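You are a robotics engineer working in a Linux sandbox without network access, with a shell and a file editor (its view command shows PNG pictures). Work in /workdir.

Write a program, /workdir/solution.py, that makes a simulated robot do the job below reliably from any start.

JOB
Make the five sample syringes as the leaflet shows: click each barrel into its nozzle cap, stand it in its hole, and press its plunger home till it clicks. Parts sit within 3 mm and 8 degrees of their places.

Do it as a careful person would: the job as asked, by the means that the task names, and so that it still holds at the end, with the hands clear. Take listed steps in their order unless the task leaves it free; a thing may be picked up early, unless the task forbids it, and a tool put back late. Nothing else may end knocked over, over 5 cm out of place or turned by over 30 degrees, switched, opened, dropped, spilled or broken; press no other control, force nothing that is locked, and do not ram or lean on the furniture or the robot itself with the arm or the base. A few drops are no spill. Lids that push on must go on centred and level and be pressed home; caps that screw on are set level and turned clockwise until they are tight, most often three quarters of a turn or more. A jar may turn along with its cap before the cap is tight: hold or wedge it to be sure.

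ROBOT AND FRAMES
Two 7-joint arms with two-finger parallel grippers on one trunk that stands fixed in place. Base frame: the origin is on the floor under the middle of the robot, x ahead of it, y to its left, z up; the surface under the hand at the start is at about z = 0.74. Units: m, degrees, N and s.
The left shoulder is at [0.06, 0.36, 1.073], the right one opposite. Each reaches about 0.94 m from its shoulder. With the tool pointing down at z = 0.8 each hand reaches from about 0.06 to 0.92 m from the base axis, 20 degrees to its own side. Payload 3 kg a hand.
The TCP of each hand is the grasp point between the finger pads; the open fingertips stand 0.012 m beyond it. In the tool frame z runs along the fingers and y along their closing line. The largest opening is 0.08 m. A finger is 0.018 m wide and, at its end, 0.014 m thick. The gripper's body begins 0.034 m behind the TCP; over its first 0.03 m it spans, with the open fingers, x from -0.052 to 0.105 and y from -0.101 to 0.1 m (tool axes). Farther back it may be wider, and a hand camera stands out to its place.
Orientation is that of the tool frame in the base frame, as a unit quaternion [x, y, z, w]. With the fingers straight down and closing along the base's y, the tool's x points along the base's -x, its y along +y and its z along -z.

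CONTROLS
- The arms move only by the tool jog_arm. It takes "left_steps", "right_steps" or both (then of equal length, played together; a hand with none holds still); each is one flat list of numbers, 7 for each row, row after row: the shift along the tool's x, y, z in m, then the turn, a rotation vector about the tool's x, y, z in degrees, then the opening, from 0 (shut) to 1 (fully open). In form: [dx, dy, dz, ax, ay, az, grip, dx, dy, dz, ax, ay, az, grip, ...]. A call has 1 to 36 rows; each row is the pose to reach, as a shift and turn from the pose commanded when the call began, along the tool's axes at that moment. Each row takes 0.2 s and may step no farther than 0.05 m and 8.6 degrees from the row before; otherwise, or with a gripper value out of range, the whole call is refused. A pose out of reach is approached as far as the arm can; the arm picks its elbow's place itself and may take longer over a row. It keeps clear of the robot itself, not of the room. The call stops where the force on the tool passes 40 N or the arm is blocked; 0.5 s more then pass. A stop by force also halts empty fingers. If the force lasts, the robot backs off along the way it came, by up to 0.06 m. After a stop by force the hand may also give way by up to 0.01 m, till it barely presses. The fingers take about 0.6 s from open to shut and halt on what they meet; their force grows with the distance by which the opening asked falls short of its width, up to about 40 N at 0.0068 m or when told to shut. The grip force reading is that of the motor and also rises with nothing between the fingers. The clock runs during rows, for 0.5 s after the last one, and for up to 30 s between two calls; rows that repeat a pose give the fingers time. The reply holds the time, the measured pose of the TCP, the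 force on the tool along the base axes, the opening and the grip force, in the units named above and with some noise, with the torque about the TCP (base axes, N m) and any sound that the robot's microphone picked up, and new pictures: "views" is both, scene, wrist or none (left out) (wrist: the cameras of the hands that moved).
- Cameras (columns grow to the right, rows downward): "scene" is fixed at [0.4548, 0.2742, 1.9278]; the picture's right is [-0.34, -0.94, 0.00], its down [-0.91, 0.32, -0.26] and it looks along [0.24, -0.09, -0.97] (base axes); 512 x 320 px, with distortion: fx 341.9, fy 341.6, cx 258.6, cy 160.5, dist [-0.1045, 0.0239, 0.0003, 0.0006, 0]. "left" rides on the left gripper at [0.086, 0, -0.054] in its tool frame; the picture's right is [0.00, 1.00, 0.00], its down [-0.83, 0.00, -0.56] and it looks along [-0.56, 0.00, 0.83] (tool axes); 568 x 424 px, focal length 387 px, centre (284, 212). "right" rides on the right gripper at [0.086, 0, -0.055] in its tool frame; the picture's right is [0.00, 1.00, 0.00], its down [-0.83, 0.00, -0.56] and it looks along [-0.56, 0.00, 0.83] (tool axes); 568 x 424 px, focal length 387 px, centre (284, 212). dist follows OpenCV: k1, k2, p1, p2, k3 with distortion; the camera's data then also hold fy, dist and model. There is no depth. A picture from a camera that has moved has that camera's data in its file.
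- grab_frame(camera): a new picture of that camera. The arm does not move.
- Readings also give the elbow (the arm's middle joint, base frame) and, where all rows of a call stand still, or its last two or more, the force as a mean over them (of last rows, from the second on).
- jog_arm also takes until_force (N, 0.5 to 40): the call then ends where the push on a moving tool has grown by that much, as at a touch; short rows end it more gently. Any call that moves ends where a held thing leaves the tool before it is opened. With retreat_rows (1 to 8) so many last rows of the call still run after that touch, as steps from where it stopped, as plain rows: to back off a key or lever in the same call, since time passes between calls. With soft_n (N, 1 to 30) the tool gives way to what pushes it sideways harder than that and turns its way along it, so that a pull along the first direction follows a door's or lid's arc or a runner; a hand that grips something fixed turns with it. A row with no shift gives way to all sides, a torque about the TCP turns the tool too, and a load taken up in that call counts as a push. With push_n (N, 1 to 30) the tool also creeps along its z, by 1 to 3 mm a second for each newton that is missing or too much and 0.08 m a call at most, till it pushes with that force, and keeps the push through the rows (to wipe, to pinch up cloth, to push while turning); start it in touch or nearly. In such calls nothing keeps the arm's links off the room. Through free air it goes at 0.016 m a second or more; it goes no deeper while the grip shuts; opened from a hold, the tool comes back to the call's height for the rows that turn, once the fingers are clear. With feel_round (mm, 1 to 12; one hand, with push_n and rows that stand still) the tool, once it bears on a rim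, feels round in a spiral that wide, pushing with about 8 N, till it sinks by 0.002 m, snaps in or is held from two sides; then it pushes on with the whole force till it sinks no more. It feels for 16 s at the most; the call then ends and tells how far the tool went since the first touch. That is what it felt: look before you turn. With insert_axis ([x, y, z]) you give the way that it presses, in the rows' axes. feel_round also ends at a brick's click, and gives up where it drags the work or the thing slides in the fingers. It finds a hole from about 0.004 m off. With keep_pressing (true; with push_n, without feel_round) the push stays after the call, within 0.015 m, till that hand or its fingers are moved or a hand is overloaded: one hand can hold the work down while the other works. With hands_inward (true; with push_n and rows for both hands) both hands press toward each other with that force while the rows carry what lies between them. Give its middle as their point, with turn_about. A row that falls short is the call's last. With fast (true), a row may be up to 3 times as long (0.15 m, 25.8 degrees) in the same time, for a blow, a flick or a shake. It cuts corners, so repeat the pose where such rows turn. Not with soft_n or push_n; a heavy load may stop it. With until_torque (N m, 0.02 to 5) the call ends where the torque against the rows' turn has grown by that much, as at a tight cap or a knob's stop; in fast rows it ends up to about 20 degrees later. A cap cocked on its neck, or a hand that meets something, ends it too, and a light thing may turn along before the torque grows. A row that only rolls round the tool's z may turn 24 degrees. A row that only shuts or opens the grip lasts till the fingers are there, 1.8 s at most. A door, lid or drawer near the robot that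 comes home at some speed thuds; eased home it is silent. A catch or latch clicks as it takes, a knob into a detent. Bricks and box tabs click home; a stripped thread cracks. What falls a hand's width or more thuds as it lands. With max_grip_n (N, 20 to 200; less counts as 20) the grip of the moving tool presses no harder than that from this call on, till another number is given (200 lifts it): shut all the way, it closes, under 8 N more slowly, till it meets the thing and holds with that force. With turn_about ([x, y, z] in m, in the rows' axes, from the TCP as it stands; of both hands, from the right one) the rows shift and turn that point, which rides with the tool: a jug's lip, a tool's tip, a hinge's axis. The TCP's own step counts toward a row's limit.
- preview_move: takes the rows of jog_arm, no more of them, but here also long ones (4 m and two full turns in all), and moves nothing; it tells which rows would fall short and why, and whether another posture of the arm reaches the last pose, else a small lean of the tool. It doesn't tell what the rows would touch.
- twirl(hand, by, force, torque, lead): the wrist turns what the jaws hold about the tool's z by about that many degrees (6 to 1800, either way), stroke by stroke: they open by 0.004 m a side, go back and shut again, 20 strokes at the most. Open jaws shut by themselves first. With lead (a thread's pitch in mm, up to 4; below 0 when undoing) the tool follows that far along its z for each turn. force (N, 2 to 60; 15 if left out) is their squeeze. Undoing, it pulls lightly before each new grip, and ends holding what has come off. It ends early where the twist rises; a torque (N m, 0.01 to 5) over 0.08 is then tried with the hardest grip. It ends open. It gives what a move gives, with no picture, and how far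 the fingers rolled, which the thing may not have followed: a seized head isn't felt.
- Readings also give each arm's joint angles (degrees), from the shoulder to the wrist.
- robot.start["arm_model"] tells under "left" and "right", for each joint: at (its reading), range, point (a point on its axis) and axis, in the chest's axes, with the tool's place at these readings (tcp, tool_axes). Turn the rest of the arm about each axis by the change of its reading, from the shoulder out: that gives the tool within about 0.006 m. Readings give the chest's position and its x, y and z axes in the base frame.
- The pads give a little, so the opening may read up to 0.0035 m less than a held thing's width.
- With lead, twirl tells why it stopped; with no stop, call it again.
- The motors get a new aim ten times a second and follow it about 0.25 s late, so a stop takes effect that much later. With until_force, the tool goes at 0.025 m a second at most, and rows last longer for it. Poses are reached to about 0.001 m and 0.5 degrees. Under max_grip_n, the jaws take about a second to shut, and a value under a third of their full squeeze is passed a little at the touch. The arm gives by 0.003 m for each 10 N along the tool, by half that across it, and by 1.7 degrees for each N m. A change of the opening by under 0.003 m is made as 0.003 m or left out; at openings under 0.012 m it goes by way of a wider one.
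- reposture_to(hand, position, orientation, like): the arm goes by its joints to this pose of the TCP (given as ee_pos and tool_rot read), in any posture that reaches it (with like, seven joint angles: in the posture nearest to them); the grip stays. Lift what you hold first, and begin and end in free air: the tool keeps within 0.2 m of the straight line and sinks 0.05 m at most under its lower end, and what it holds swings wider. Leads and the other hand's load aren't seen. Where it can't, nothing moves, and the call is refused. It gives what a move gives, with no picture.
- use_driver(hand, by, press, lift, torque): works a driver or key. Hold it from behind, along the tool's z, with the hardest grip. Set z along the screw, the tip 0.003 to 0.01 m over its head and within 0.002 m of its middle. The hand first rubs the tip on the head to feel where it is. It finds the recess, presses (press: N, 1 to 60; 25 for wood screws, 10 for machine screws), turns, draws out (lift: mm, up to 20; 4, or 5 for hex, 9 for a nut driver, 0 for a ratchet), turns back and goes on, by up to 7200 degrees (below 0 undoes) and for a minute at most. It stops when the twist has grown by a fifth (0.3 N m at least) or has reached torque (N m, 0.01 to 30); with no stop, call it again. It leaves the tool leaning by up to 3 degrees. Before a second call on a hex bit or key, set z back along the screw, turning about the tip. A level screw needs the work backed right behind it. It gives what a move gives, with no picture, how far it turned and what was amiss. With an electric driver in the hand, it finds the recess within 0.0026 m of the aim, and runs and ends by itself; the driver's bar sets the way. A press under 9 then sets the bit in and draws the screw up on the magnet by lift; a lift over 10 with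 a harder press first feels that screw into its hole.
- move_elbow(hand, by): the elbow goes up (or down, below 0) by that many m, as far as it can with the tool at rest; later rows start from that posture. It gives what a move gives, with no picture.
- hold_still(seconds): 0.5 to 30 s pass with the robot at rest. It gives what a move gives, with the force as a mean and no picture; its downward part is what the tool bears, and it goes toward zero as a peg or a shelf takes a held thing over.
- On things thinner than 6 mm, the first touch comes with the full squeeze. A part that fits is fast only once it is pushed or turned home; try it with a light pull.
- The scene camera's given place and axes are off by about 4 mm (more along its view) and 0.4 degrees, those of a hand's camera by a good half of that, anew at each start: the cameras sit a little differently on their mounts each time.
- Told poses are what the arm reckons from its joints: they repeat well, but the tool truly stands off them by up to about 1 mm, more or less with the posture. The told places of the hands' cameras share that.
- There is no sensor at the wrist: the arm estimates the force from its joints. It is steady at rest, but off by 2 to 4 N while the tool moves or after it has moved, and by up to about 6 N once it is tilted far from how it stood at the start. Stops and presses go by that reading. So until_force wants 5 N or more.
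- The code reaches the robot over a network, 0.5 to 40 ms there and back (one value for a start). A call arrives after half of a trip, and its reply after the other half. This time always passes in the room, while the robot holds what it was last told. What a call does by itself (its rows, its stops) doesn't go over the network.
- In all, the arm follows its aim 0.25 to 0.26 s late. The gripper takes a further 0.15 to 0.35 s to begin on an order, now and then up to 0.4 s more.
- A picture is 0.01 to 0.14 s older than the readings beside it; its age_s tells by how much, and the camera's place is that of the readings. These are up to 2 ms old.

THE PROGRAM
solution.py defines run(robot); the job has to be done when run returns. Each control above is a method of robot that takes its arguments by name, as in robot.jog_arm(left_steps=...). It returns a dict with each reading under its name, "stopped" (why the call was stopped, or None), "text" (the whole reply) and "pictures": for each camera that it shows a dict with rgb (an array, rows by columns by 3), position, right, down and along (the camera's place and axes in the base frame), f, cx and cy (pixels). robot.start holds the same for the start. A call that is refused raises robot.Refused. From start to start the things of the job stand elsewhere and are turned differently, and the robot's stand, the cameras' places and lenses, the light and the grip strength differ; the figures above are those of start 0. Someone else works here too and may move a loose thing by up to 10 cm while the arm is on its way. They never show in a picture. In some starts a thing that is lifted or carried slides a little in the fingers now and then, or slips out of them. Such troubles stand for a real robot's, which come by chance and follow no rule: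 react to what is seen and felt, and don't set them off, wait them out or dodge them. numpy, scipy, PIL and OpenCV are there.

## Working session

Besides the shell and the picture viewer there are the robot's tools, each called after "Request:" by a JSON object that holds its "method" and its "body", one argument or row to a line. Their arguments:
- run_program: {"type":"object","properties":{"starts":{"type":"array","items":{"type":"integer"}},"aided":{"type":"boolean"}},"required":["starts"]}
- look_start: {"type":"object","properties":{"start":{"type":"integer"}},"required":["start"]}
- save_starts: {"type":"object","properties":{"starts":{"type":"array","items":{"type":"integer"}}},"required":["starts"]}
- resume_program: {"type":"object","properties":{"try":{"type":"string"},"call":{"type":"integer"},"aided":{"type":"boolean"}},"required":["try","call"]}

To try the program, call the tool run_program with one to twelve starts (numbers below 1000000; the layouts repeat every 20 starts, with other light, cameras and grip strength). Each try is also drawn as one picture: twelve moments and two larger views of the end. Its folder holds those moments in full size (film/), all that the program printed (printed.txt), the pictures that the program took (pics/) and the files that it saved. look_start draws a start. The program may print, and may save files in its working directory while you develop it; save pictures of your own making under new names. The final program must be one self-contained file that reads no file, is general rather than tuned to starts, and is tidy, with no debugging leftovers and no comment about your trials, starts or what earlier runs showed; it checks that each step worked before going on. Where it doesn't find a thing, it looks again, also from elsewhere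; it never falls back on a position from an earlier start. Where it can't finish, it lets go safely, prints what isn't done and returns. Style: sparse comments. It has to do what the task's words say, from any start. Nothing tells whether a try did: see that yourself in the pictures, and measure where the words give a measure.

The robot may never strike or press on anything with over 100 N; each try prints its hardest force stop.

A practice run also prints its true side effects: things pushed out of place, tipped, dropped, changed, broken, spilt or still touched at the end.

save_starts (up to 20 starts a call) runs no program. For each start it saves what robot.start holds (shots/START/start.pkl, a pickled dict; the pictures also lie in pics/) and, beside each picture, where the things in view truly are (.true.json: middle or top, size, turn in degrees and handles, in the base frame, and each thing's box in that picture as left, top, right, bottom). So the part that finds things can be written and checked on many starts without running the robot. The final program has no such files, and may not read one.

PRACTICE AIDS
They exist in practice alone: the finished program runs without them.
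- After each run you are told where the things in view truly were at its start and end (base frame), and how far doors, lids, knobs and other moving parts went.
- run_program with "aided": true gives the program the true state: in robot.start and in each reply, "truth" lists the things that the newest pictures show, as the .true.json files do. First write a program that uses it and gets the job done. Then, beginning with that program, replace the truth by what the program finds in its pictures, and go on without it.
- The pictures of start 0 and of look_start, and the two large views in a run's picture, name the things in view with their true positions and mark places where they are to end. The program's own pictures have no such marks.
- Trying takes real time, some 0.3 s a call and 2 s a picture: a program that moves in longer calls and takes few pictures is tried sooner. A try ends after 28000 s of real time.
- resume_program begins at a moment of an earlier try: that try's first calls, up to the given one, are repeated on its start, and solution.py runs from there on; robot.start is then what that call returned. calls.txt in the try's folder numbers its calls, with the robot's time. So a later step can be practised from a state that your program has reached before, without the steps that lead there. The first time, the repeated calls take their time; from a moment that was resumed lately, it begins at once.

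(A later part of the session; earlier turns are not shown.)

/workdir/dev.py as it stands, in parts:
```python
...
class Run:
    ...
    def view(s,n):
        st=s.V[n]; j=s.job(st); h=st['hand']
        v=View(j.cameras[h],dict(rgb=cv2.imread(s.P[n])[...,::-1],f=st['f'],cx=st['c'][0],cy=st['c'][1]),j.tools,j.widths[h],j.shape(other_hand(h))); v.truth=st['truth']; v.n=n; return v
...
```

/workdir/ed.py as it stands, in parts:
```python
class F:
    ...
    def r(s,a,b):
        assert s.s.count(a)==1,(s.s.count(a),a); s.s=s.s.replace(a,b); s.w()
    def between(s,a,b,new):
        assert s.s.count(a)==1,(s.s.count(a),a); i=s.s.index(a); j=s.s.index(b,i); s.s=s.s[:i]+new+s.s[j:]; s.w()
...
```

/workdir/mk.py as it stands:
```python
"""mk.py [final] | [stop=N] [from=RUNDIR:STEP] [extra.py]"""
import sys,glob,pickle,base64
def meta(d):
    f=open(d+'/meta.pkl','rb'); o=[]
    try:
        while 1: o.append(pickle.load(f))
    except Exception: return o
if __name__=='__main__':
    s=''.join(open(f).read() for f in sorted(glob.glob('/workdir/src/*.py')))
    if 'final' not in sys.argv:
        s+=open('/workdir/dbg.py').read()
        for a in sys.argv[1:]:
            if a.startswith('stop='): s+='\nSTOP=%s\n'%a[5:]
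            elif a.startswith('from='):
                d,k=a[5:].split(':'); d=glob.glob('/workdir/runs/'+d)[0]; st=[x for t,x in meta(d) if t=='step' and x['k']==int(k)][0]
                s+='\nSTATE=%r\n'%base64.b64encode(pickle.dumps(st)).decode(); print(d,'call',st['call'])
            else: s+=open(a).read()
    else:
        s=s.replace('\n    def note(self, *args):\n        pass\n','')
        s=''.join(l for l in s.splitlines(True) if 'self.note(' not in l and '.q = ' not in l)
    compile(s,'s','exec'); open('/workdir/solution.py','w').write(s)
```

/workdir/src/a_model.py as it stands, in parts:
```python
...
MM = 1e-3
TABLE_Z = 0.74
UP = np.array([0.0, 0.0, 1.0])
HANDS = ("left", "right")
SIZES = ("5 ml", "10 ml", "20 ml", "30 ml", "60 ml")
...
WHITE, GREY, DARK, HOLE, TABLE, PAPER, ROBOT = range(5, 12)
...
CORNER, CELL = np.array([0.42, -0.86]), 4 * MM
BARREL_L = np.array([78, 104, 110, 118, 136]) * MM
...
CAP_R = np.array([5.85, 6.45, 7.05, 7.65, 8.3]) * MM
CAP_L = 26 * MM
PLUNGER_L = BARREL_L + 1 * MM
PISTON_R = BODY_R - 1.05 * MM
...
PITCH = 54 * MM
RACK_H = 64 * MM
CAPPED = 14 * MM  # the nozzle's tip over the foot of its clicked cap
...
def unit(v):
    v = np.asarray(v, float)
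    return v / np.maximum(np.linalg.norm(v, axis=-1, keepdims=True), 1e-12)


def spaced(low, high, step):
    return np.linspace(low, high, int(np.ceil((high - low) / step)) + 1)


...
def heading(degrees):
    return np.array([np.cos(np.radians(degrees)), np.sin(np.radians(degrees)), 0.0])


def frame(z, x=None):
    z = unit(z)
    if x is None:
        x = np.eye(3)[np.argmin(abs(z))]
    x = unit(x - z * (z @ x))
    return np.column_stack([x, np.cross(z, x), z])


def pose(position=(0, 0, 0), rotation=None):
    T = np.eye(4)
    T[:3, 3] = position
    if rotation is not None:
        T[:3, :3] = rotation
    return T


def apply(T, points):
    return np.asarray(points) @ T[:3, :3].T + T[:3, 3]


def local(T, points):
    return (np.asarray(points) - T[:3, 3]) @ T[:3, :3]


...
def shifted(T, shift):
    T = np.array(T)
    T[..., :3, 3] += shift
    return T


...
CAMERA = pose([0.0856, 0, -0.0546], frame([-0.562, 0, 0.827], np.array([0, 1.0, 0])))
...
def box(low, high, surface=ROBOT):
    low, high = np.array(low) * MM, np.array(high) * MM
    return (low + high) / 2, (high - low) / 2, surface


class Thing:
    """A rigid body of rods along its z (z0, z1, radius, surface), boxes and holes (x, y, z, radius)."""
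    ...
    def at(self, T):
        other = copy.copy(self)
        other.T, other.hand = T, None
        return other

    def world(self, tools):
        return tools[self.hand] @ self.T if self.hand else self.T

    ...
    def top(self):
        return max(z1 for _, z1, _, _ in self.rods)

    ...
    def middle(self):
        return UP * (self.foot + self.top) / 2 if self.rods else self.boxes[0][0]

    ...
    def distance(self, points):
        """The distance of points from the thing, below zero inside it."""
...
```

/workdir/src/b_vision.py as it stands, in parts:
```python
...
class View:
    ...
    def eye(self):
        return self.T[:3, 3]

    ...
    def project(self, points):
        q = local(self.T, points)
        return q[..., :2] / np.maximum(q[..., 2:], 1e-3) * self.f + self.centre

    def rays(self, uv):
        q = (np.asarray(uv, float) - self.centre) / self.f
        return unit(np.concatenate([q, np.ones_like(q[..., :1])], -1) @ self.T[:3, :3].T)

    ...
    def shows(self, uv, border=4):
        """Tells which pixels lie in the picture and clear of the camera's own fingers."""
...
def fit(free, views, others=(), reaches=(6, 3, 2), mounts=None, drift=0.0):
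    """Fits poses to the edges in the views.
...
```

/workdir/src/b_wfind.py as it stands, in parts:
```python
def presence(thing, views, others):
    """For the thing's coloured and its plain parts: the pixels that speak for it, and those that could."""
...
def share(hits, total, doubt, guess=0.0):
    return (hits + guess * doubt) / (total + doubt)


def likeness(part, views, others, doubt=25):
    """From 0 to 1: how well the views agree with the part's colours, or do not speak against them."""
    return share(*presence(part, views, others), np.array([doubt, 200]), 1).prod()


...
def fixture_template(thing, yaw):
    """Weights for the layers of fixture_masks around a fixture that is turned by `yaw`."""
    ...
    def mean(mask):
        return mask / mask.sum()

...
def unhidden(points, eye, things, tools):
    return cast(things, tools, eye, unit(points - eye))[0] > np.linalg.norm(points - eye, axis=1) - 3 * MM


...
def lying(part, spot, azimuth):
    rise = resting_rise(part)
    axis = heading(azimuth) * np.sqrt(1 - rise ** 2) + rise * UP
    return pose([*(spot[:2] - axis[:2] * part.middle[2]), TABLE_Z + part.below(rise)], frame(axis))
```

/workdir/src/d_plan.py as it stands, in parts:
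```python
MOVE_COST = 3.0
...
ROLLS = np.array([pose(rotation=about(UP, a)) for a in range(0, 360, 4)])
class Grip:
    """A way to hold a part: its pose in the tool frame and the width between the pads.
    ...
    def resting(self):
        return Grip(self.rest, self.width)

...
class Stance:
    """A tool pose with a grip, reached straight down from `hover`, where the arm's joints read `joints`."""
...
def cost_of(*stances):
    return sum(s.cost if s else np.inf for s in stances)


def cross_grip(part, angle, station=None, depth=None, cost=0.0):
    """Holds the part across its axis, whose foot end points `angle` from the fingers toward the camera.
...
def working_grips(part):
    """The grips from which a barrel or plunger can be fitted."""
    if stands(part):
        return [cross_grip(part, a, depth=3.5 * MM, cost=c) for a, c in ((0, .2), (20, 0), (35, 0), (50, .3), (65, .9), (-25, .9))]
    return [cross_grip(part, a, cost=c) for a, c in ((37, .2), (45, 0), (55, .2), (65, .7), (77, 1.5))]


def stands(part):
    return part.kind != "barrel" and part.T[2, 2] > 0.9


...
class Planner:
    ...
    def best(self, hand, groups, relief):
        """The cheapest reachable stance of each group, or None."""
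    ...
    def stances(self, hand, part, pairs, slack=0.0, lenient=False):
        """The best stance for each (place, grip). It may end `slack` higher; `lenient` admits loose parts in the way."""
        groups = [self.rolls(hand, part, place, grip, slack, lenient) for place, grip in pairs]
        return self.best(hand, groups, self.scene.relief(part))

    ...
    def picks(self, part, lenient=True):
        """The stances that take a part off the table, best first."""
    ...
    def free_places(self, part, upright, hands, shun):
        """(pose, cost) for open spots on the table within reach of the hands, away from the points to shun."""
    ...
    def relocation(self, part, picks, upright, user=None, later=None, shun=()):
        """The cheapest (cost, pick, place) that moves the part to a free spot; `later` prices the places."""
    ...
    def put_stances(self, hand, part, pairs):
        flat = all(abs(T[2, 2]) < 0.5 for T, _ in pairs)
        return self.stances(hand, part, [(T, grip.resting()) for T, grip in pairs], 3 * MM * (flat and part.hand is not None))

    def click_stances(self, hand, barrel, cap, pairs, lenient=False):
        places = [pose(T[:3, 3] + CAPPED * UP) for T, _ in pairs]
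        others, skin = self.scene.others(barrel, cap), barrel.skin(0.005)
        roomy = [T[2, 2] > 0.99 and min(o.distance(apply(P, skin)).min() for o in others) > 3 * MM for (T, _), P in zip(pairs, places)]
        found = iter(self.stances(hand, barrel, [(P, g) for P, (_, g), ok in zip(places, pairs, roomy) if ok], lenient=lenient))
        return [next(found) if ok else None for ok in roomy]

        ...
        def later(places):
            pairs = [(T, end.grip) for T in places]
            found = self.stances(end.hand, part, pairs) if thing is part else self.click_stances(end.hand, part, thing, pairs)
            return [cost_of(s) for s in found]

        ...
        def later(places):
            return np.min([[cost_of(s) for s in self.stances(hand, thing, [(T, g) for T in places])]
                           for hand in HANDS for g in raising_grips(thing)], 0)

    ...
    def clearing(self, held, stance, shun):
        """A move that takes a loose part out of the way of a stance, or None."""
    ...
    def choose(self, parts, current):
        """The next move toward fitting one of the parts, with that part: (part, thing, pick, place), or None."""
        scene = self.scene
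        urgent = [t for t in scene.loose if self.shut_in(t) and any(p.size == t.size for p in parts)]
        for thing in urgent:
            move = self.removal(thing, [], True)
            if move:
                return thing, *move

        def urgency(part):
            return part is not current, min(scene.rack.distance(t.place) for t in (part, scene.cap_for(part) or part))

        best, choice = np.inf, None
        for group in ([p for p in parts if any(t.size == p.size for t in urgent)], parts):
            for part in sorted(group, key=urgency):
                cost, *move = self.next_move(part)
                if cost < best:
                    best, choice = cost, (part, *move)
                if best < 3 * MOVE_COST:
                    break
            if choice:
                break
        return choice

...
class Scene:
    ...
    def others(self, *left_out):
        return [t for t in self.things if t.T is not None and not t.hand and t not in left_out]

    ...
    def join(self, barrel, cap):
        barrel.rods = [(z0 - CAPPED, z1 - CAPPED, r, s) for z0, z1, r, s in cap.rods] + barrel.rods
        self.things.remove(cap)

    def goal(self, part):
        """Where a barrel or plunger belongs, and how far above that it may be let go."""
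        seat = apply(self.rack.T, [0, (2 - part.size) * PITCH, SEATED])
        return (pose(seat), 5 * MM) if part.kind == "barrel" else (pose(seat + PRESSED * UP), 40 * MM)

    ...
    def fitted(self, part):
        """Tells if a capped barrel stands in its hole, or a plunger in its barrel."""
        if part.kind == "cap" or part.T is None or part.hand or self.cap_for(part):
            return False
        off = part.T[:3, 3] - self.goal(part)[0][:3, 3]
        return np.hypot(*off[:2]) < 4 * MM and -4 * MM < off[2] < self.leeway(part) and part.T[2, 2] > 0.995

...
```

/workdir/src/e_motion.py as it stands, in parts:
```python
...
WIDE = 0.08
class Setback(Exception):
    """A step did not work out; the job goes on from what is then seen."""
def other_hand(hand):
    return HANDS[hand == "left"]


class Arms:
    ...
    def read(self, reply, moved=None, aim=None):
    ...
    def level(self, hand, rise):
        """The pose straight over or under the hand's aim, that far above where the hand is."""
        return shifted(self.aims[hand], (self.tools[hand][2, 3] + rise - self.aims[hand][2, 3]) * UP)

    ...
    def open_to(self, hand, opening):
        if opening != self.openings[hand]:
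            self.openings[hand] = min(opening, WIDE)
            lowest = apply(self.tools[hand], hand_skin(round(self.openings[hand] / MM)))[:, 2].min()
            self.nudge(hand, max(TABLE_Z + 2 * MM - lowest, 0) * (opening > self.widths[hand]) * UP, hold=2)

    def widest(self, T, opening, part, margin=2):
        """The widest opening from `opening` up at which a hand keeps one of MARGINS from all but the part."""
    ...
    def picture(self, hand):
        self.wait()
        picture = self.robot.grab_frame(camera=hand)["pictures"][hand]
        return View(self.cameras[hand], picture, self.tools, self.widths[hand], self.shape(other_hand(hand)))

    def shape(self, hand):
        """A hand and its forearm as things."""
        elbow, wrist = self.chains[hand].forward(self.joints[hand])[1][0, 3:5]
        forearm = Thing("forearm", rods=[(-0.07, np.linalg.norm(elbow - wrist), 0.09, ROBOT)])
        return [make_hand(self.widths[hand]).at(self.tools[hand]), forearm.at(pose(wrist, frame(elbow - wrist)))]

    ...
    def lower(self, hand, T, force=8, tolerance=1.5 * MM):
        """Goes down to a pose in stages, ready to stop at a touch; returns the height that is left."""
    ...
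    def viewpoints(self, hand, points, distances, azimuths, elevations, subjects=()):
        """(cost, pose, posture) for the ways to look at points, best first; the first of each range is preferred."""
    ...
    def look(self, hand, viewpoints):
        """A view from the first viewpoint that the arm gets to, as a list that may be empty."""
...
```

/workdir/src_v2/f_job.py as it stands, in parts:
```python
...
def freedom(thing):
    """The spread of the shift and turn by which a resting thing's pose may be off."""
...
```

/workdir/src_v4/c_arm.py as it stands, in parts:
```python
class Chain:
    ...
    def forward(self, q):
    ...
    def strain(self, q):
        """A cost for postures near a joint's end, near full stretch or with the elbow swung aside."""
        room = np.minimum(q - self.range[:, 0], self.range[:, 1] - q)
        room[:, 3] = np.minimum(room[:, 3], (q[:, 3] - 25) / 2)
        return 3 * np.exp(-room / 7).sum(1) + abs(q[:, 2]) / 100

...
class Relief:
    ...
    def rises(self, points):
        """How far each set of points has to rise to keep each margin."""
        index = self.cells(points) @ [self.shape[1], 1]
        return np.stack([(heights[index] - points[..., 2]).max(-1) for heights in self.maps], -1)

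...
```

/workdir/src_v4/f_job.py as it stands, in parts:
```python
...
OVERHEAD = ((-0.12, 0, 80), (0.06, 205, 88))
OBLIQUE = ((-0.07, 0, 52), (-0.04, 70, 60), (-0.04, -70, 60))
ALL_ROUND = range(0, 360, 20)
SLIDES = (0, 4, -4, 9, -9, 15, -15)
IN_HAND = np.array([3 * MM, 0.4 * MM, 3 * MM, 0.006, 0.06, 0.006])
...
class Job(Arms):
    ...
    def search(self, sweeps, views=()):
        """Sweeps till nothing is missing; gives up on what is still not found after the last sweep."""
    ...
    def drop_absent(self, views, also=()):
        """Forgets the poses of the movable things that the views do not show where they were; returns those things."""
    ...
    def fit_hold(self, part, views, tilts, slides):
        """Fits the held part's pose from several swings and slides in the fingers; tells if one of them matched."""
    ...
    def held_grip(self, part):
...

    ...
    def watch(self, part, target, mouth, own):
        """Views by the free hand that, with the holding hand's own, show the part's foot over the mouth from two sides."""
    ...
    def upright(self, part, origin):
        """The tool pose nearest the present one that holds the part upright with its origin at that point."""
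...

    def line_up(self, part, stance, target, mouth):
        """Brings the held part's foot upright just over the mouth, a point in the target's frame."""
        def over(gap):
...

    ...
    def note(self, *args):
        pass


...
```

```bash
cd /workdir && export OMP_NUM_THREADS=1 && python - <<'E'
from ed import F
f=F('d_plan')
f.r('''        return [Grip(g.T, g.width, g.cost + abs(skew) / 14, skew) for g in grips for skew in range(-42, 43, 14)]
''','''        grips = [Grip(g.T, g.width, g.cost + abs(skew) / 14, skew) for g in grips for skew in range(-42, 43, 14)]
        return grips + [cross_grip(part, side * a, s, cost=2) for side in (1, -1) for a in range(50, 131, 8)
                        for s in (0.017, part.top - 0.015) if part.kind != "cap"]
''')
f=F('e_motion')
f.r('return np.hypot(*off[:2]) < 4 * MM and -4 * MM','return np.hypot(*off[:2]) < 8 * MM and -4 * MM')
f=F('f_job')
f.r('''        near = [t for t in scene.others() if t.distance(part.place) < 0.08 and t.kind != "leaflet"]
        fit({t: freedom(t) for t in near}, views, scene.known, (7, 4, 2))
''','''        movable = scene.loose + [t for t in scene.known if "holder" in t.kind]
        fit({t: freedom(t) for t in movable if t.distance(part.place) < 0.08}, views, scene.known, (7, 4, 2))
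''')
f.between('''        bottom, force = (shifted(pick.T, -1.5''','''            self.open_to(hand, 0)
        if not max(grip''','''        beyond, force, tolerance = (4 * MM, 5, 5.5 * MM) if grip.pinch else (0, 8, 3 * MM)
        left = self.lower(hand, shifted(pick.T, -beyond * UP), force, tolerance)
        if grip.pinch and grip.skew and left < 0.0125:
            self.open_to(hand, 5 * MM)
            left = self.lower(hand, shifted(pick.T, -beyond * UP), force, tolerance)
        if left < tolerance + beyond / 2:
''')
E
cat ed.py; sed -n '/def take/,/def held_grip/p' src/f_job.py
```

```text
class F:
    def __init__(s,p): s.p='/workdir/src/'+p+'.py'; s.s=open(s.p).read()
    def r(s,a,b):
        assert s.s.count(a)==1,(s.s.count(a),a); s.s=s.s.replace(a,b); s.w()
    def between(s,a,b,new):
        assert s.s.count(a)==1,(s.s.count(a),a); i=s.s.index(a); j=s.s.index(b,i); s.s=s.s[:i]+new+s.s[j:]; s.w()
    def w(s): open(s.p,'w').write(s.s)
    def take(self, part, pick):
        hand, grip, cap = pick.hand, pick.grip, self.scene.cap_for(part)
        if cap and self.destination is None:
            self.inspect(cap, hand)
        views = self.inspect(part, hand)
        for final in (False, True):
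            pick = self.planner.stances(hand, part, [(part.T, grip)])[0]
            if not pick:
                raise Setback(f"there is no room to grip the {part}")
            self.attempt = pick.T
            self.hover(pick)
            if not final:
                self.review(views + [self.picture(hand)], part)
        self.open_to(hand, min(self.widest(pick.T, pick.opening, part, 3), pick.opening + 0.012))
        bottom, force = (shifted(pick.T, -1.5 * MM * UP), 5) if grip.pinch else (pick.T, 8)
        left = self.lower(hand, bottom, force, 3 * MM)
        if grip.pinch and grip.skew and left < 0.01:
            self.open_to(hand, 5 * MM)
            left = self.lower(hand, bottom, force, 3 * MM)
        if left < (5 if grip.pinch else 3) * MM:
            self.open_to(hand, 0)
        if not max(grip.width - 5 * MM, 1 * MM) < self.widths[hand] < grip.width + 3 * MM:
            self.release(part, pick, part.T)
            raise Setback(f"the fingers did not close on the {part}")
        part.T, part.hand, self.grip, self.fumbles = grip.T, hand, grip, 0
        self.rise(hand)

    def held_grip(self, part):Traceback (most recent call last):
  File "<stdin>", line 9, in <module>
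  File "/workdir/ed.py", line 4, in r
    assert s.s.count(a)==1,(s.s.count(a),a); s.s=s.s.replace(a,b); s.w()
           ^^^^^^^^^^^^^^^
AssertionError: (0, 'return np.hypot(*off[:2]) < 4 * MM and -4 * MM')
```

```bash
cd /workdir && export OMP_NUM_THREADS=1 && python - <<'E'
from ed import F
f=F('d_plan')
f.r('return np.hypot(*off[:2]) < 4 * MM and -4 * MM','return np.hypot(*off[:2]) < 8 * MM and -4 * MM')
f=F('f_job')
f.r('''        near = [t for t in scene.others() if t.distance(part.place) < 0.08 and t.kind != "leaflet"]
        fit({t: freedom(t) for t in near}, views, scene.known, (7, 4, 2))
''','''        movable = scene.loose + [t for t in scene.known if "holder" in t.kind]
        fit({t: freedom(t) for t in movable if t.distance(part.place) < 0.08}, views, scene.known, (7, 4, 2))
''')
f.between('''        bottom, force = (shifted(pick.T, -1.5''','''            self.open_to(hand, 0)
        if not max(grip''','''        beyond, force, tolerance = (4 * MM, 5, 5.5 * MM) if grip.pinch else (0, 8, 3 * MM)
        left = self.lower(hand, shifted(pick.T, -beyond * UP), force, tolerance)
        if grip.pinch and grip.skew and left < 0.0125:
            self.open_to(hand, 5 * MM)
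            left = self.lower(hand, shifted(pick.T, -beyond * UP), force, tolerance)
        if left < tolerance + beyond / 2:
''')
f.between('''    def watch(self, part, target, mouth, own):''','''    def upright(self''','''    def watch(self, part, target, mouth, own, unclear):
        """Views by the free hand that, with the holding hand's own, show the part's foot over the mouth from two sides.

        The places of the `unclear` views are avoided.
        """
        def blur(*eyes):
            return 4 / np.sqrt(sharpness(mouth, eyes) + 0.05)

        watcher = other_hand(part.hand)
        points = mouth + UP * np.linspace(-0.02 * (target.kind != "rack") + 0.002, 0.035, 8)[:, None]
        options = self.viewpoints(watcher, points, (0.2, 0.25, 0.31, 0.38, 0.46), range(0, 360, 15), (22, 12, 34, 46),
                                  [part, target])
        options = [(cost + 3 * sum(unit((T @ CAMERA)[:3, 3] - mouth) @ unit(v.eye - mouth) > 0.95 for v in unclear), T, q)
                   for cost, T, q in options]
        options = sorted(options, key=lambda o: o[0])[:150]
        eyes = [(T @ CAMERA)[:3, 3] for _, T, _ in options]
        choices = [(options[a][0] + options[b][0] + 1 + blur(eyes[a], eyes[b]), a, b)
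                   for a, b in itertools.combinations(range(len(options)), 2) if a < 25]
        if own.shows(own.project(mouth - 0.008 * UP), 10):
            choices += [(2 * options[a][0] + blur(eyes[a], own.eye), a) for a in range(len(options))]
        views = []
        for k in min(choices, default=[0])[1:]:
            views += self.look(watcher, sorted(options, key=lambda o: 0.02 * o[0] + np.linalg.norm(o[1] - options[k][1])))
        return views

    def registered(self, view, part):
        """The free hand's view, moved sideways so that it agrees with the holding arm on where the part is."""
        def merit(shift):
            trial, moved = copy.copy(part), view.moved(shift * view.T[:3, 0])
            return fit({trial: np.zeros(6)}, [moved], self.scene.others(), (3, 2), drift=1 * MM)[trial][0] - abs(shift) / MM

        return view.moved(max(np.arange(-4, 5, 2) * MM, key=merit) * view.T[:3, 0])

''')
f.between('''        for _ in range(3):
            if self.lower(hand, over(0.01))''','''        for tolerance in (0.45''','''        unclear = []
        for _ in range(3):
            if self.lower(hand, over(0.01)) > 4 * MM:
                raise Setback(f"the {part} met something above the {target}")
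            own, before = self.picture(hand), over(0)
            watched = self.watch(part, target, apply(target.T, mouth), own, unclear)
            if not self.fit_hold(part, [own] + watched, [0], SLIDES):
                raise Setback(f"the {part} is not seen over the {target}")
            views = [own] + [self.registered(view, part) for view in watched]
            met = fit({part: IN_HAND, target: PLAY[target.kind]}, views, scene.known, (7, 4, 2, 2),
                      drift=[0] + [1 * MM] * len(watched))
            self.note('line', part, target, {}, views, before, over(0))
            if target in self.drop_absent(views, [target]):
                raise Setback(f"the {target} is not where it was")
            clarity = [1 / sum((met[t, k][1] + 4) / (met[t, k][0] ** 2 + 1e-3) for t in (part, target))
                       for k in range(len(views))]
            self.note('sharp', sharpness(apply(target.T, mouth), [v.eye for v in views], clarity), np.round(clarity, 1))
            if sharpness(apply(target.T, mouth), [v.eye for v in views], clarity) < 7:
                unclear += [view for view, c in zip(watched, clarity[1:]) if c == min(clarity[1:])]
            elif np.linalg.norm((over(0) - before)[:3, 3] * [1.4, 1.4, 1]) < 4 * MM:
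                break
''')
f.r('''        loose = {"cap": [2 * MM, 2 * MM, 1 * MM, 0, 0, 0], "rack": [1 * MM] * 3 + [0, 0, 0.003], "barrel": [1 * MM] * 3 + [0.012, 0.012, 0]}
''','')
f.r('''MAX_STEPS = 160
MAX_SETBACKS = 12
''','''PLAY = {"cap": [2 * MM, 2 * MM, 1 * MM, 0, 0, 0],
        "rack": [1 * MM] * 3 + [0, 0, 0.003],
        "barrel": [1 * MM] * 3 + [0.012, 0.012, 0]}
MAX_STEPS = 160
MAX_SETBACKS = 12


def sharpness(point, eyes, weights=1):
    """How well views from those places fix a point in the level plane, along the worst direction."""
    sight = np.array(eyes) - point
    sides = unit(np.cross(UP, sight))[:, :2] / np.linalg.norm(sight, axis=1, keepdims=True)
    return np.linalg.eigvalsh(sides.T * weights @ sides)[0]
''')
E
cat runs/02[012]_*/log.txt | grep "^  line" | sed 's/.*corr \[\([^]]*\)\].*/\1/' | python -c "
import sys,numpy as np
A=np.array([[float(x) for x in l.split()] for l in sys.stdin]); print(len(A),(np.linalg.norm(A,axis=1)>4).sum(),(np.linalg.norm(A*[1.4,1.4,1],axis=1)>4).sum())"
python mk.py; awk 'length>120' src/*.py | wc -l; grep -n '.\{121,\}' src/*.py | cut -c5- | head -90
```

```text
390 9 36
68
a_model.py:176:        gaps = [np.stack([across - r, abs(p[..., 2] - (z0 + z1) / 2) - (z1 - z0) / 2], -1) for z0, z1, r, _ in self.rods]
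a_model.py:189:    return Thing("cap", i, rods=[(1.4 * MM, CAP_L - 0.2 * MM, CAP_R[i], i)], holes=[(0, 0, CAP_L - 1.15 * MM, CAP_R[i] - 3.65 * MM)])
a_model.py:194:    return Thing("plunger", i, rods=[(1.6 * MM, 8 * MM, PISTON_R[i], i), (8 * MM, top - 3.5 * MM, 0.82 * PISTON_R[i], WHITE),
a_model.py:226:             box((78, -14, -80), (101, 14, -44)), box((101, -14, -78), (114, 14, -52)), box((20, -8, -98), (90, 8, -62))]
a_model.py:227:    for side, (x, y0, y1, z0, z1) in itertools.product((1, -1), ((9, 0, 14.5, 0, 12), (9, 0, 20, -13, 0), (11, 7, 26, -34, -13))):
a_model.py:236:    pieces = ((Thing("wrist", rods=hand.rods), 14), (Thing("palm", boxes=hand.boxes[:-6]), 9), (Thing("fingers", boxes=hand.boxes[-6:]), 4.5))
b_vision.py:42:        self.camera, self.hand, self.tools, self.width, self.other_arm = camera, camera.hand, dict(tools), width, other_arm
b_vision.py:192:    grid = uv[:, None, None] + t[:, None, None] * normal[:, None, None] + np.array([-1, 0, 1])[:, None] * along[:, None, None]
b_vision.py:199:    strength = np.maximum(np.einsum("ntk,nk->nt", change, unit(contrast)), 0.7 * shallow * np.linalg.norm(change, axis=2))
b_wfind.py:37:    cells = np.dstack([np.indices((190, 430)).transpose(1, 2, 0) * CELL + CORNER, np.full((190, 430), TABLE_Z + height)])
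b_wfind.py:84:        score = sum(cv2.filter2D(layers[..., k], -1, w.astype(np.float32)) for k, w in enumerate(fixture_template(thing, yaw)))
b_wfind.py:126:    ends = [eyes[k] + rays[k] * ((np.cross(base, rays[m]) * normal).sum(1) / sine2)[:, None] for k, m in ((a, b), (b, a))]
b_wfind.py:128:    keep = ((np.linalg.norm(ends[0] - ends[1], axis=1) < 0.011) & (sine2 > 0.015) & (np.linalg.norm(base, axis=1) > 0.02)
b_wfind.py:151:    slants = [(rest, 30)] if part.kind == "cap" else [(rest, 4)] + [(r, 6) for r in np.sin(np.radians(np.arange(-36, 85, 6)))]
b_wfind.py:152:    axes = np.array([UP, -UP] + [heading(a) * np.sqrt(1 - r * r) + r * UP for r, step in slants for a in range(0, 360, step)])
c_arm.py:98:            window = tuple(slice(max(a - 3, 0), min(b + 4, n)) for a, b, n in zip(cells.min(0), cells.max(0), self.shape))
c_arm.py:103:            heights[window] = np.maximum(heights[window], ((eye[2] + depth * rays[:, 2]) * (owner == 0)).reshape(heights[window].shape))
d_plan.py:70:        return [cross_grip(part, a, depth=3.5 * MM, cost=c) for a, c in ((0, .2), (20, 0), (35, 0), (50, .3), (65, .9), (-25, .9))]
d_plan.py:88:            return [cross_grip(part, a, s, d, c + abs(a) / 150) for a in (0, 25, -25, -45) for s, d, c in ((0.019, 0.005, 0), (0.022, 0.008, 0.7))]
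d_plan.py:124:        state = (len(self.failures), b"".join(t.world(self.scene.tools).tobytes() for t in self.scene.known + self.scene.unexplored))
d_plan.py:163:        poses = pose(place[:3, 3], frame(axis, np.array([1e-3, 0, -1]))) @ ROLLS[::1 if grip.endwise else 3 if steep else 2] @ np.linalg.inv(held)
d_plan.py:191:                costs[keep] = np.where(good & (change < 50), np.maximum(costs[keep], chain.strain(high[keep])) + change / 80, np.inf)
d_plan.py:198:        """The best stance for each (place, grip). It may end `slack` higher; `lenient` admits loose parts in the way."""
d_plan.py:222:        spots = np.array([[x, y, TABLE_Z + 0.01] for x in spaced(low[0] + 0.03, 0.88, 0.015) for y in spaced(low[1] + 0.06, high[1] - 0.06, 0.015)])
d_plan.py:234:            for T in [pose([*spots[k, :2], TABLE_Z])] if upright else [lying(part, spots[k], a) for a in range(0, 360, 30)]:
d_plan.py:247:            places = self.free_places(part, upright, frozenset({hand, user or hand}), tuple(map(tuple, shun))) if own else []
d_plan.py:249:                places = [(T, cost + more) for (T, cost), more in zip(places, later([T for T, _ in places])) if more < np.inf]
d_plan.py:251:            for ((T, cost), pick), put in zip(pairs, self.put_stances(hand, part, [(T, s.grip) for (T, _), s in pairs])):
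d_plan.py:259:        return self.stances(hand, part, [(T, grip.resting()) for T, grip in pairs], 3 * MM * (flat and part.hand is not None))
d_plan.py:264:        roomy = [T[2, 2] > 0.99 and min(o.distance(apply(P, skin)).min() for o in others) > 3 * MM for (T, _), P in zip(pairs, places)]
d_plan.py:265:        found = iter(self.stances(hand, barrel, [(P, g) for P, (_, g), ok in zip(places, pairs, roomy) if ok], lenient=lenient))
d_plan.py:280:                options.append((end.cost + end.grip.cost + sum(min(cost_of(s), MOVE_COST + 1) for _, s in needs), end, needs))
d_plan.py:297:                move = free[0] if free else self.clearing(*blocked[0], [s.T[:3, 3] for _, s in stances]) if blocked else (part, needs[-1][1], None)
d_plan.py:306:            found = self.stances(end.hand, part, pairs) if thing is part else self.click_stances(end.hand, part, thing, pairs)
d_plan.py:323:        raised = self.relocation(thing, self.picks(thing), True, user) if thing.kind == "cap" and not stands(thing) else (np.inf,)
d_plan.py:339:        _, pick, place = self.relocation(thing, self.picks(thing, lenient), stands(thing), shun=shun + [self.scene.rack.place])
d_plan.py:347:            stances += [s for hand in HANDS for s in self.click_stances(hand, barrel, thing, [(thing.T, g) for g in working_grips(barrel)], True) if s]
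d_plan.py:355:            future.unexplored = [p.at(scene.goal(p)[0]) for p in scene.barrels + scene.plungers * (thing.kind == "plunger")
d_plan.py:394:        found = [self.best(hand, [[Stance(hand, None, T, 0, max(r[-1], 0.03 + plunger.T[2, 3] + PLUNGER_L[plunger.size] - top[2]) + 4 * MM, cost + 1 + T[2, 2], False)
d_plan.py:395:                                   for T, r, cost in zip(poses, rises, costs) if cost < np.inf]], relief)[0] for hand in HANDS]
d_plan.py:409:        self.barrels, self.caps, self.plungers = ([make(i) for i in range(5)] for make in (make_barrel, make_cap, make_plunger))
d_plan.py:411:        self.unexplored = [Thing("unexplored", boxes=[box((480, -900, 0), (1100, 900, 170)), box((930, -900, 0), (1100, 900, 270))]).at(pose(TABLE_Z * UP))]
e_motion.py:50:        rows = [[*(part * shift), *(part * twist), self.openings[hand] / WIDE] for part in np.minimum(np.arange(1, count + hold + 1) / count, 1)]
e_motion.py:167:        vias += [(shifted(E, up * UP + away * unit((E[:3, 3] - self.tools[other_hand(hand)][:3, 3]) * [1, 1, 0])), q) for E, q in ends[:2]
e_motion.py:205:        for E, q in [(self.chains[hand].forward(q)[0][0], q) for q in np.linspace(here, joints, legs + 1)[1:-1]] + [(T, joints)]:
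e_motion.py:256:                seen = unhidden(np.array(points), (poses[k] @ CAMERA)[:3, 3], screens, self.tools).mean() if subjects else 1
f_job.py:44:                                                             azimuth + np.array([0, 20, -25, 45]), elevation + np.array([0, 12])))
f_job.py:71:                seats = [shifted(scene.goal(thing)[0], rise * MM * UP) for rise in (0, 16)] if thing in self.inserted else []
f_job.py:75:            if cap and {barrel, cap} <= set(scene.others()) and np.linalg.norm(local(barrel.T, cap.place) - cap.middle + CAPPED * UP) < 5 * MM:
f_job.py:96:        near = sorted({np.clip(0.08 * round(zone.place[1] / 0.08) + side, right, left) for zone in self.scene.unexplored for side in (-0.08, 0.08)})
f_job.py:97:        self.search([(OVERHEAD, near), (OBLIQUE, near), (OVERHEAD, spaced(right, left, 0.17)), (OBLIQUE, spaced(right, left, 0.23))])
f_job.py:152:                met = fit({trial: IN_HAND}, views, others, (10, 5, 2), drift=[1 * MM * (v.hand != part.hand) for v in views])[trial]
f_job.py:153:                results.append((share(*met, 8) * (0.6 + 0.4 * likeness(trial, views, others, 400)) + 0.1 * (not results), trial.T))
f_job.py:168:            options = self.viewpoints(watcher, grasp - UP * np.linspace(0.01, 0.06, 6)[:, None], (0.3, 0.38, 0.46, 0.55), ALL_ROUND, (25, 12, 40), [part])
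f_job.py:212:        self.open_to(hand, min(self.widest(self.tools[hand], stance.opening, part), stance.opening + 0.016 * (not stance.grip.pinch)))
f_job.py:225:                place = self.planner.relocation(part, [Stance(hand, tried, self.tools[hand], 0, 0, 0, False)], upright)[2]
f_job.py:250:        options = [(cost + 3 * sum(unit((T @ CAMERA)[:3, 3] - mouth) @ unit(v.eye - mouth) > 0.95 for v in unclear), T, q)
f_job.py:260:            views += self.look(watcher, sorted(options, key=lambda o: 0.02 * o[0] + np.linalg.norm(o[1] - options[k][1])))
f_job.py:267:            return fit({trial: np.zeros(6)}, [moved], self.scene.others(), (3, 2), drift=1 * MM)[trial][0] - abs(shift) / MM
f_job.py:315:        """Lowers a held part into a hole, trying a little to each side where it catches; returns the height that is left."""
f_job.py:336:        stance = None if cap.T is None else self.planner.click_stances(hand, barrel, cap, [(cap.T, self.held_grip(barrel))])[0]
f_job.py:340:        if self.lower(hand, self.level(hand, cap.T[2, 3] + CAP_L - 3.5 * MM - barrel.world(self.tools)[2, 3]), 6) > 2.2 * MM:
f_job.py:346:            views += self.look(watcher, self.viewpoints(watcher, [worn.place], (0.25, 0.32, 0.4, 0.5), ALL_ROUND, elevations, [barrel]))
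f_job.py:347:            if share(*presence(worn, views, [barrel, *scene.others(cap)])[:, 0], 20, clicked) > (0.3 if clicked else 0.6):
f_job.py:362:        self.line_up(part, stance, target, [0, (2 - part.size) * PITCH, RACK_H] if part.kind == "barrel" else BARREL_L[part.size] * UP)
f_job.py:400:        distances, azimuths = 0.2 + 0.015 * len(parts) + np.array([0.03, 0.1, 0.18]), (0, -20, 20, -40, 40) if len(parts) > 1 else ALL_ROUND
f_job.py:425:        barrels, plungers = ([p for p in parts if self.setbacks[p.size] < MAX_SETBACKS] for parts in (scene.barrels, scene.plungers))
f_job.py:472:        unfinished = [SIZES[b.size] for b, p in zip(scene.barrels, scene.plungers) if not (scene.fitted(b) and scene.fitted(p) and p in scene.pressed)]
```

```bash
cd /workdir && export OMP_NUM_THREADS=1 && cat tplan.py && rm -rf src_v5 && cp -r src src_v5 && (timeout 500 python tplan.py 3 12 > view/plan_before.txt 2>&1; tail -c 1500 view/plan_before.txt) && cat > wrap.py <<'E'
E={}
def L(f,n,s): E.setdefault(f,{})[n]=s
a='a_model'
L(a,176,'''gaps = [np.stack([across - r, abs(p[..., 2] - (z0 + z1) / 2) - (z1 - z0) / 2], -1)
        for z0, z1, r, _ in self.rods]''')
L(a,189,'''return Thing("cap", i, rods=[(1.4 * MM, CAP_L - 0.2 * MM, CAP_R[i], i)],
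             holes=[(0, 0, CAP_L - 1.15 * MM, CAP_R[i] - 3.65 * MM)])''')
L(a,194,'''return Thing("plunger", i, rods=[(1.6 * MM, 8 * MM, PISTON_R[i], i),
                                 (8 * MM, top - 3.5 * MM, 0.82 * PISTON_R[i], WHITE),''')
L(a,226,'''box((78, -14, -80), (101, 14, -44)), box((101, -14, -78), (114, 14, -52)),
box((20, -8, -98), (90, 8, -62))]''')
L(a,227,'''finger = ((9, 0, 14.5, 0, 12), (9, 0, 20, -13, 0), (11, 7, 26, -34, -13))
for side, (x, y0, y1, z0, z1) in itertools.product((1, -1), finger):''')
L(a,236,'''pieces = ((Thing("wrist", rods=hand.rods), 14), (Thing("palm", boxes=hand.boxes[:-6]), 9),
          (Thing("fingers", boxes=hand.boxes[-6:]), 4.5))''')
a='b_vision'
L(a,42,'''self.camera, self.hand = camera, camera.hand
self.tools, self.width, self.other_arm = dict(tools), width, other_arm''')
L(a,192,'''grid = (uv[:, None, None] + t[:, None, None] * normal[:, None, None]
        + np.array([-1, 0, 1])[:, None] * along[:, None, None])''')
L(a,199,'''strength = np.maximum(np.einsum("ntk,nk->nt", change, unit(contrast)),
                      0.7 * shallow * np.linalg.norm(change, axis=2))''')
a='b_wfind'
L(a,37,'''cells = np.indices((190, 430)).transpose(1, 2, 0) * CELL + CORNER
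cells = np.dstack([cells, np.full(cells.shape[:2], TABLE_Z + height)])''')
L(a,84,'''score = sum(cv2.filter2D(layers[..., k], -1, w.astype(np.float32))
            for k, w in enumerate(fixture_template(thing, yaw)))''')
L(a,126,'''ends = [eyes[k] + rays[k] * ((np.cross(base, rays[m]) * normal).sum(1) / sine2)[:, None]
        for k, m in ((a, b), (b, a))]''')
L(a,128,'''keep = ((np.linalg.norm(ends[0] - ends[1], axis=1) < 0.011)
        & (sine2 > 0.015) & (np.linalg.norm(base, axis=1) > 0.02)''')
L(a,151,'''leaning = [(r, 6) for r in np.sin(np.radians(np.arange(-36, 85, 6)))]
slants = [(rest, 30)] if part.kind == "cap" else [(rest, 4)] + leaning''')
L(a,152,'''axes = np.array([UP, -UP] + [heading(a) * np.sqrt(1 - r * r) + r * UP
                             for r, step in slants for a in range(0, 360, step)])''')
a='c_arm'
L(a,98,'''window = tuple(map(slice, np.maximum(cells.min(0) - 3, 0), np.minimum(cells.max(0) + 4, self.shape)))''')
L(a,103,'''tops = (eye[2] + depth * rays[:, 2]) * (owner == 0)
heights[window] = np.maximum(heights[window], tops.reshape(heights[window].shape))''')
a='d_plan'
L(a,70,'''return [cross_grip(part, a, depth=3.5 * MM, cost=c)
        for a, c in ((0, .2), (20, 0), (35, 0), (50, .3), (65, .9), (-25, .9))]''')
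L(a,88,'''return [cross_grip(part, a, s, d, c + abs(a) / 150)
        for a in (0, 25, -25, -45) for s, d, c in ((0.019, 0.005, 0), (0.022, 0.008, 0.7))]''')
L(a,124,'''scene = self.scene
state = (len(self.failures), b"".join(t.world(scene.tools).tobytes() for t in scene.known + scene.unexplored))''')
L(a,163,'''rolls = ROLLS[::1 if grip.endwise else 3 if steep else 2]
poses = pose(place[:3, 3], frame(axis, np.array([1e-3, 0, -1]))) @ rolls @ np.linalg.inv(held)''')
L(a,191,'''strain = np.maximum(costs[keep], chain.strain(high[keep]))
costs[keep] = np.where(good & (change < 50), strain + change / 80, np.inf)''')
L(a,198,'''"""The best stance for each (place, grip). It may end `slack` higher; `lenient` admits parts in the way."""''')
L(a,222,'''spots = np.array([[x, y, TABLE_Z + 0.01] for x in spaced(low[0] + 0.03, 0.88, 0.015)
                  for y in spaced(low[1] + 0.06, high[1] - 0.06, 0.015)])''')
L(a,234,'''standing = [pose([*spots[k, :2], TABLE_Z])]
for T in standing if upright else [lying(part, spots[k], a) for a in range(0, 360, 30)]:''')
L(a,247,'''hands = frozenset({hand, user or hand})
places = self.free_places(part, upright, hands, tuple(map(tuple, shun))) if own else []''')
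L(a,249,'''prices = later([T for T, _ in places])
places = [(T, cost + more) for (T, cost), more in zip(places, prices) if more < np.inf]''')
L(a,251,'''puts = self.put_stances(hand, part, [(T, s.grip) for (T, _), s in pairs])
for ((T, cost), pick), put in zip(pairs, puts):''')
L(a,259,'''slack = 3 * MM * (flat and part.hand is not None)
return self.stances(hand, part, [(T, grip.resting()) for T, grip in pairs], slack)''')
L(a,264,'''roomy = [T[2, 2] > 0.99 and min(o.distance(apply(P, skin)).min() for o in others) > 3 * MM
         for (T, _), P in zip(pairs, places)]''')
L(a,265,'''possible = [(P, g) for P, (_, g), ok in zip(places, pairs, roomy) if ok]
found = iter(self.stances(hand, barrel, possible, lenient=lenient))''')
L(a,280,'''bound = end.cost + end.grip.cost + sum(min(cost_of(s), MOVE_COST + 1) for _, s in needs)
options.append((bound, end, needs))''')
L(a,297,'''if free:
    move = free[0]
elif blocked:
    move = self.clearing(*blocked[0], [s.T[:3, 3] for _, s in stances])
else:
    move = (part, needs[-1][1], None)''')
L(a,306,'''if thing is part:
    found = self.stances(end.hand, part, pairs)
else:
    found = self.click_stances(end.hand, part, thing, pairs)''')
L(a,323,'''fallen = thing.kind == "cap" and not stands(thing)
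raised = self.relocation(thing, self.picks(thing), True, user) if fallen else (np.inf,)''')
L(a,339,'''shun = shun + [self.scene.rack.place]
_, pick, place = self.relocation(thing, self.picks(thing, lenient), stands(thing), shun=shun)''')
L(a,347,'''pairs = [(thing.T, g) for g in working_grips(barrel)]
stances += [s for hand in HANDS for s in self.click_stances(hand, barrel, thing, pairs, True) if s]''')
L(a,355,'''future.unexplored = [p.at(scene.goal(p)[0])
                     for p in scene.barrels + scene.plungers * (thing.kind == "plunger")''')
L(a,394,'''lifts = np.maximum(rises[:, -1], 0.03 + plunger.T[2, 3] + PLUNGER_L[plunger.size] - top[2]) + 4 * MM
options = [(T, lift, cost + 1 + T[2, 2]) for T, lift, cost in zip(poses, lifts, costs) if cost < np.inf]
found = [self.best(hand, [[Stance(hand, None, T, 0, lift, cost, False) for T, lift, cost in options]], relief)
         for hand in HANDS]''')
L(a,395,None)
L(a,396,'return [s for s, in found if s]')
L(a,409,'''self.barrels, self.caps, self.plungers = ([make(i) for i in range(5)]
                                          for make in (make_barrel, make_cap, make_plunger))''')
L(a,411,'''bench = [box((480, -900, 0), (1100, 900, 170)), box((930, -900, 0), (1100, 900, 270))]
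self.unexplored = [Thing("unexplored", boxes=bench).at(pose(TABLE_Z * UP))]''')
a='e_motion'
L(a,50,'''rows = [[*(part * shift), *(part * twist), self.openings[hand] / WIDE]
        for part in np.minimum(np.arange(1, count + hold + 1) / count, 1)]''')
L(a,167,'''other = self.tools[other_hand(hand)][:3, 3]
vias += [(shifted(E, up * UP + away * unit((E[:3, 3] - other) * [1, 1, 0])), q) for E, q in ends[:2]''')
L(a,205,'''stops = [(self.chains[hand].forward(q)[0][0], q) for q in np.linspace(here, joints, legs + 1)[1:-1]]
for E, q in stops + [(T, joints)]:''')
L(a,256,'''eye = (poses[k] @ CAMERA)[:3, 3]
seen = unhidden(np.array(points), eye, screens, self.tools).mean() if subjects else 1''')
a='f_job'
L(a,43,'''azimuths, elevations = azimuth + np.array([0, 20, -25, 45]), elevation + np.array([0, 12])
spot = [middle[0] + ahead, y, TABLE_Z]
views += self.look(hand, self.viewpoints(hand, [spot], (0.4, 0.45, 0.5), azimuths, elevations))''')
L(a,44,None)
L(a,71,'''seats = [shifted(scene.goal(thing)[0], rise * MM * UP) for rise in (0, 16) if thing in self.inserted]''')
L(a,75,'''if (cap and {barrel, cap} <= set(scene.others())
        and np.linalg.norm(local(barrel.T, cap.place) - cap.middle + CAPPED * UP) < 5 * MM):''')
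L(a,96,'''near = sorted({np.clip(0.08 * round(zone.place[1] / 0.08) + side, right, left)
               for zone in self.scene.unexplored for side in (-0.08, 0.08)})''')
L(a,97,'''self.search([(OVERHEAD, near), (OBLIQUE, near),
             (OVERHEAD, spaced(right, left, 0.17)), (OBLIQUE, spaced(right, left, 0.23))])''')
L(a,152,'''drift = [1 * MM * (v.hand != part.hand) for v in views]
met = fit({trial: IN_HAND}, views, others, (10, 5, 2), drift=drift)[trial]''')
L(a,153,'''quality = share(*met, 8) * (0.6 + 0.4 * likeness(trial, views, others, 400))
results.append((quality + 0.1 * (not results), trial.T))''')
L(a,168,'''points = grasp - UP * np.linspace(0.01, 0.06, 6)[:, None]
options = self.viewpoints(watcher, points, (0.3, 0.38, 0.46, 0.55), ALL_ROUND, (25, 12, 40), [part])''')
L(a,212,'''enough = stance.opening + 0.016 * (not stance.grip.pinch)
self.open_to(hand, min(self.widest(self.tools[hand], stance.opening, part), enough))''')
L(a,225,'''holding = Stance(hand, tried, self.tools[hand], 0, 0, 0, False)
place = self.planner.relocation(part, [holding], upright)[2]''')
L(a,250,'''shunned = [unit(view.eye - mouth) for view in unclear]
options = [(cost + 3 * sum(unit((T @ CAMERA)[:3, 3] - mouth) @ way > 0.95 for way in shunned), T, q)''')
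L(a,260,'''nearest = sorted(options, key=lambda o: 0.02 * o[0] + np.linalg.norm(o[1] - options[k][1]))
views += self.look(watcher, nearest)''')
L(a,267,'''met = fit({trial: np.zeros(6)}, [moved], self.scene.others(), (3, 2), drift=1 * MM)
return met[trial][0] - abs(shift) / MM''')
L(a,315,'''"""Lowers a held part into a hole, trying to each side where it catches; returns the height that is left."""''')
L(a,336,'''grip = self.held_grip(barrel)
stance = None if cap.T is None else self.planner.click_stances(hand, barrel, cap, [(cap.T, grip)])[0]''')
L(a,340,'''entered = self.level(hand, cap.T[2, 3] + CAP_L - 3.5 * MM - barrel.world(self.tools)[2, 3])
if self.lower(hand, entered, 6) > 2.2 * MM:''')
L(a,346,'''options = self.viewpoints(watcher, [worn.place], (0.25, 0.32, 0.4, 0.5), ALL_ROUND, elevations, [barrel])
views += self.look(watcher, options)''')
L(a,347,'''coloured = presence(worn, views, [barrel, *scene.others(cap)])[:, 0]
if share(*coloured, 20, clicked) > (0.3 if clicked else 0.6):''')
L(a,362,'''mouth = [0, (2 - part.size) * PITCH, RACK_H] if part.kind == "barrel" else BARREL_L[part.size] * UP
self.line_up(part, stance, target, mouth)''')
L(a,400,'''distances = 0.2 + 0.015 * len(parts) + np.array([0.03, 0.1, 0.18])
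azimuths = (0, -20, 20, -40, 40) if len(parts) > 1 else ALL_ROUND''')
L(a,425,'''barrels, plungers = ([p for p in parts if self.setbacks[p.size] < MAX_SETBACKS]
                     for parts in (scene.barrels, scene.plungers))''')
L(a,472,'''unfinished = [SIZES[b.size] for b, p in zip(scene.barrels, scene.plungers)
              if not (scene.fitted(b) and scene.fitted(p) and p in scene.pressed)]''')
for f,R in E.items():
    S=open(f'src_v5/{f}.py').read().split('\n')
    for n in sorted(R,reverse=True):
        ind=S[n-1][:len(S[n-1])-len(S[n-1].lstrip())]
        S[n-1:n]=[] if R[n] is None else [ind+l for l in R[n].split('\n')]
    open(f'src/{f}.py','w').write('\n'.join(S))
E
python wrap.py && python - <<'E'
from ed import F
f=F('d_plan')
f.r('''        if thing.kind == "cap" and not stands(thing):
            cost, pick''','''        fallen = thing.kind == "cap" and not stands(thing)
        if fallen:
            cost, pick''')
f.r('''shun=[thing.place])
        fallen = thing.kind == "cap" and not stands(thing)
''','''shun=[thing.place])
''')
f.r('return [s for s, in found if s]','return [group[0] for group in found if group[0]]')
E
grep -n '.\{121,\}' src/*.py; python mk.py; sed -n 28,47p src/f_job.py; sed -n '/def press_stances/,/^def alike/p' src/d_plan.py
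```

```text
from dev import *
import sys
np.set_printoptions(precision=2)
def scene_of(s):
    if s not in SURVEYS: return Run(f'014_start{s}').step(0).scene
    sc=Scene({}); F=pickle.load(open(f'view/found{s}.pkl','rb')); TR=true_things([t for n in range(16) for t in pickle.load(open(f'{SURVEYS[s]}/s{n:02d}.pkl','rb'))['truth']])
    for t in sc.things: t.T=F.get(str(t)) if str(t) in F else TR[str(t)].T
    sc.unexplored=[]; return sc
def planner_of(s):
    st=pickle.load(open(f'shots/{s}/start.pkl','rb')); C={h:Chain(st['arm_model'][h],pose(st['chest position'])) for h in HANDS}
    P=Planner(scene_of(s),C); P.by={str(t):t for t in P.scene.things}; return P
def gname(s): return '%s%s%.0f%s'%(s.hand[0].upper(),'p' if abs(s.grip.T[1,2])>.5 else '',np.degrees(np.arctan2(-s.grip.T[0,2],-s.grip.T[2,2])),'/%d'%s.grip.skew if s.grip.skew else '')
def dry(P):
    sc=P.scene; o=[]; cur=None
    for parts in(sc.barrels,sc.plungers):
        for n in range(25):
            todo=[p for p in parts if not sc.fitted(p)]
            if not todo: break
            c=P.choose(todo,cur)
            if not c: o.append(f'STUCK {[str(p) for p in todo]}'); break
            cur,t,pick,place=c
            o.append(f'{t.kind[0]}{t.size}:{gname(pick)}({pick.cost:.0f})'+('' if place is None else '>%.2f,%.2f'%tuple(place[:2,3])+'^'*int(place[2,2]>.9)))
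            if place is None:
                if sc.cap_for(t): sc.things.remove(sc.cap_for(t))
                t.T=sc.goal(t)[0]
                if t.kind=='plunger' and min(x.cost for x in P.press_stances(t))>2: o[-1]+='PRESS?'
            else: t.T=place
    return o
if __name__=='__main__':
  for s in map(int,sys.argv[1:]):
    t0=time.time(); o=dry(planner_of(s)); print(s,'%.0fs'%(time.time()-t0),*o,flush=True)
3 35s b0:L-98/14(1)>0.60,0.50 b0:L55(0) b2:L90(1)>0.63,0.49 b2:L45(0) b4:L-90(0)>0.84,0.48 b4:L55(1) b1:L37(0) b3:L-90(0)>0.73,0.64 b3:L45(0) p2:L20(0) p4:R20(0) p0:R35(0) p1:R35(0) p3:R20(0)
12 16s b1:L45(2) b4:L65(1) b2:L-90(1)>0.66,0.58 b2:L37(0) b0:L45(3) b3:L-90(1)>0.60,0.56 b3:L45(0) p2:R35(0) p3:R20(0) p4:R20(0) p0:L35(1) p1:R35(0)
        self.fumbles = 0
        self.inserted = set()

    # Finding things

    def sweep(self, rows, columns):
        rack = self.scene.rack.T
        middle = np.array([0.75, 0]) if rack is None else rack[:2, 3]
        views = []
        for hand in HANDS:
            own = [y for y in columns if (y > middle[1] / 2) == (hand == "left")]
            if own:
                self.park(other_hand(hand))
            for k, (ahead, azimuth, elevation) in enumerate(rows):
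                for y in own[::-1] if k % 2 else own:
                    azimuths, elevations = azimuth + np.array([0, 20, -25, 45]), elevation + np.array([0, 12])
                    spot = [middle[0] + ahead, y, TABLE_Z]
                    views += self.look(hand, self.viewpoints(hand, [spot], (0.4, 0.45, 0.5), azimuths, elevations))
        return views

    def press_stances(self, plunger):
        """Each hand's stance that sets the shut fingertips on the middle of a plunger's disc when it is home."""
        top = apply(self.scene.goal(plunger)[0], PLUNGER_L[plunger.size] * UP)
        relief, poses = self.scene.relief(plunger), []
        for tilt, azimuth in itertools.product((0, 20, 35, 50, 65, -20, -40), range(0, 360, 15)):
            R = about(UP, azimuth) @ about([0, 1, 0], -tilt) @ DOWN
            poses.append(pose(top - R @ [9 * MM * np.sign(tilt), 0, 12 * MM], R))
        rises = relief.rises(apply_all(np.array(poses), hand_skin(0)))
        costs = MARGIN_COST[(rises <= 0).sum(1)]
        lifts = np.maximum(rises[:, -1], 0.03 + plunger.T[2, 3] + PLUNGER_L[plunger.size] - top[2]) + 4 * MM
        options = [(T, lift, cost + 1 + T[2, 2]) for T, lift, cost in zip(poses, lifts, costs) if cost < np.inf]
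        found = [self.best(hand, [[Stance(hand, None, T, 0, lift, cost, False) for T, lift, cost in options]], relief)
                 for hand in HANDS]
        return [group[0] for group in found if group[0]]


def alike(A, B):
```

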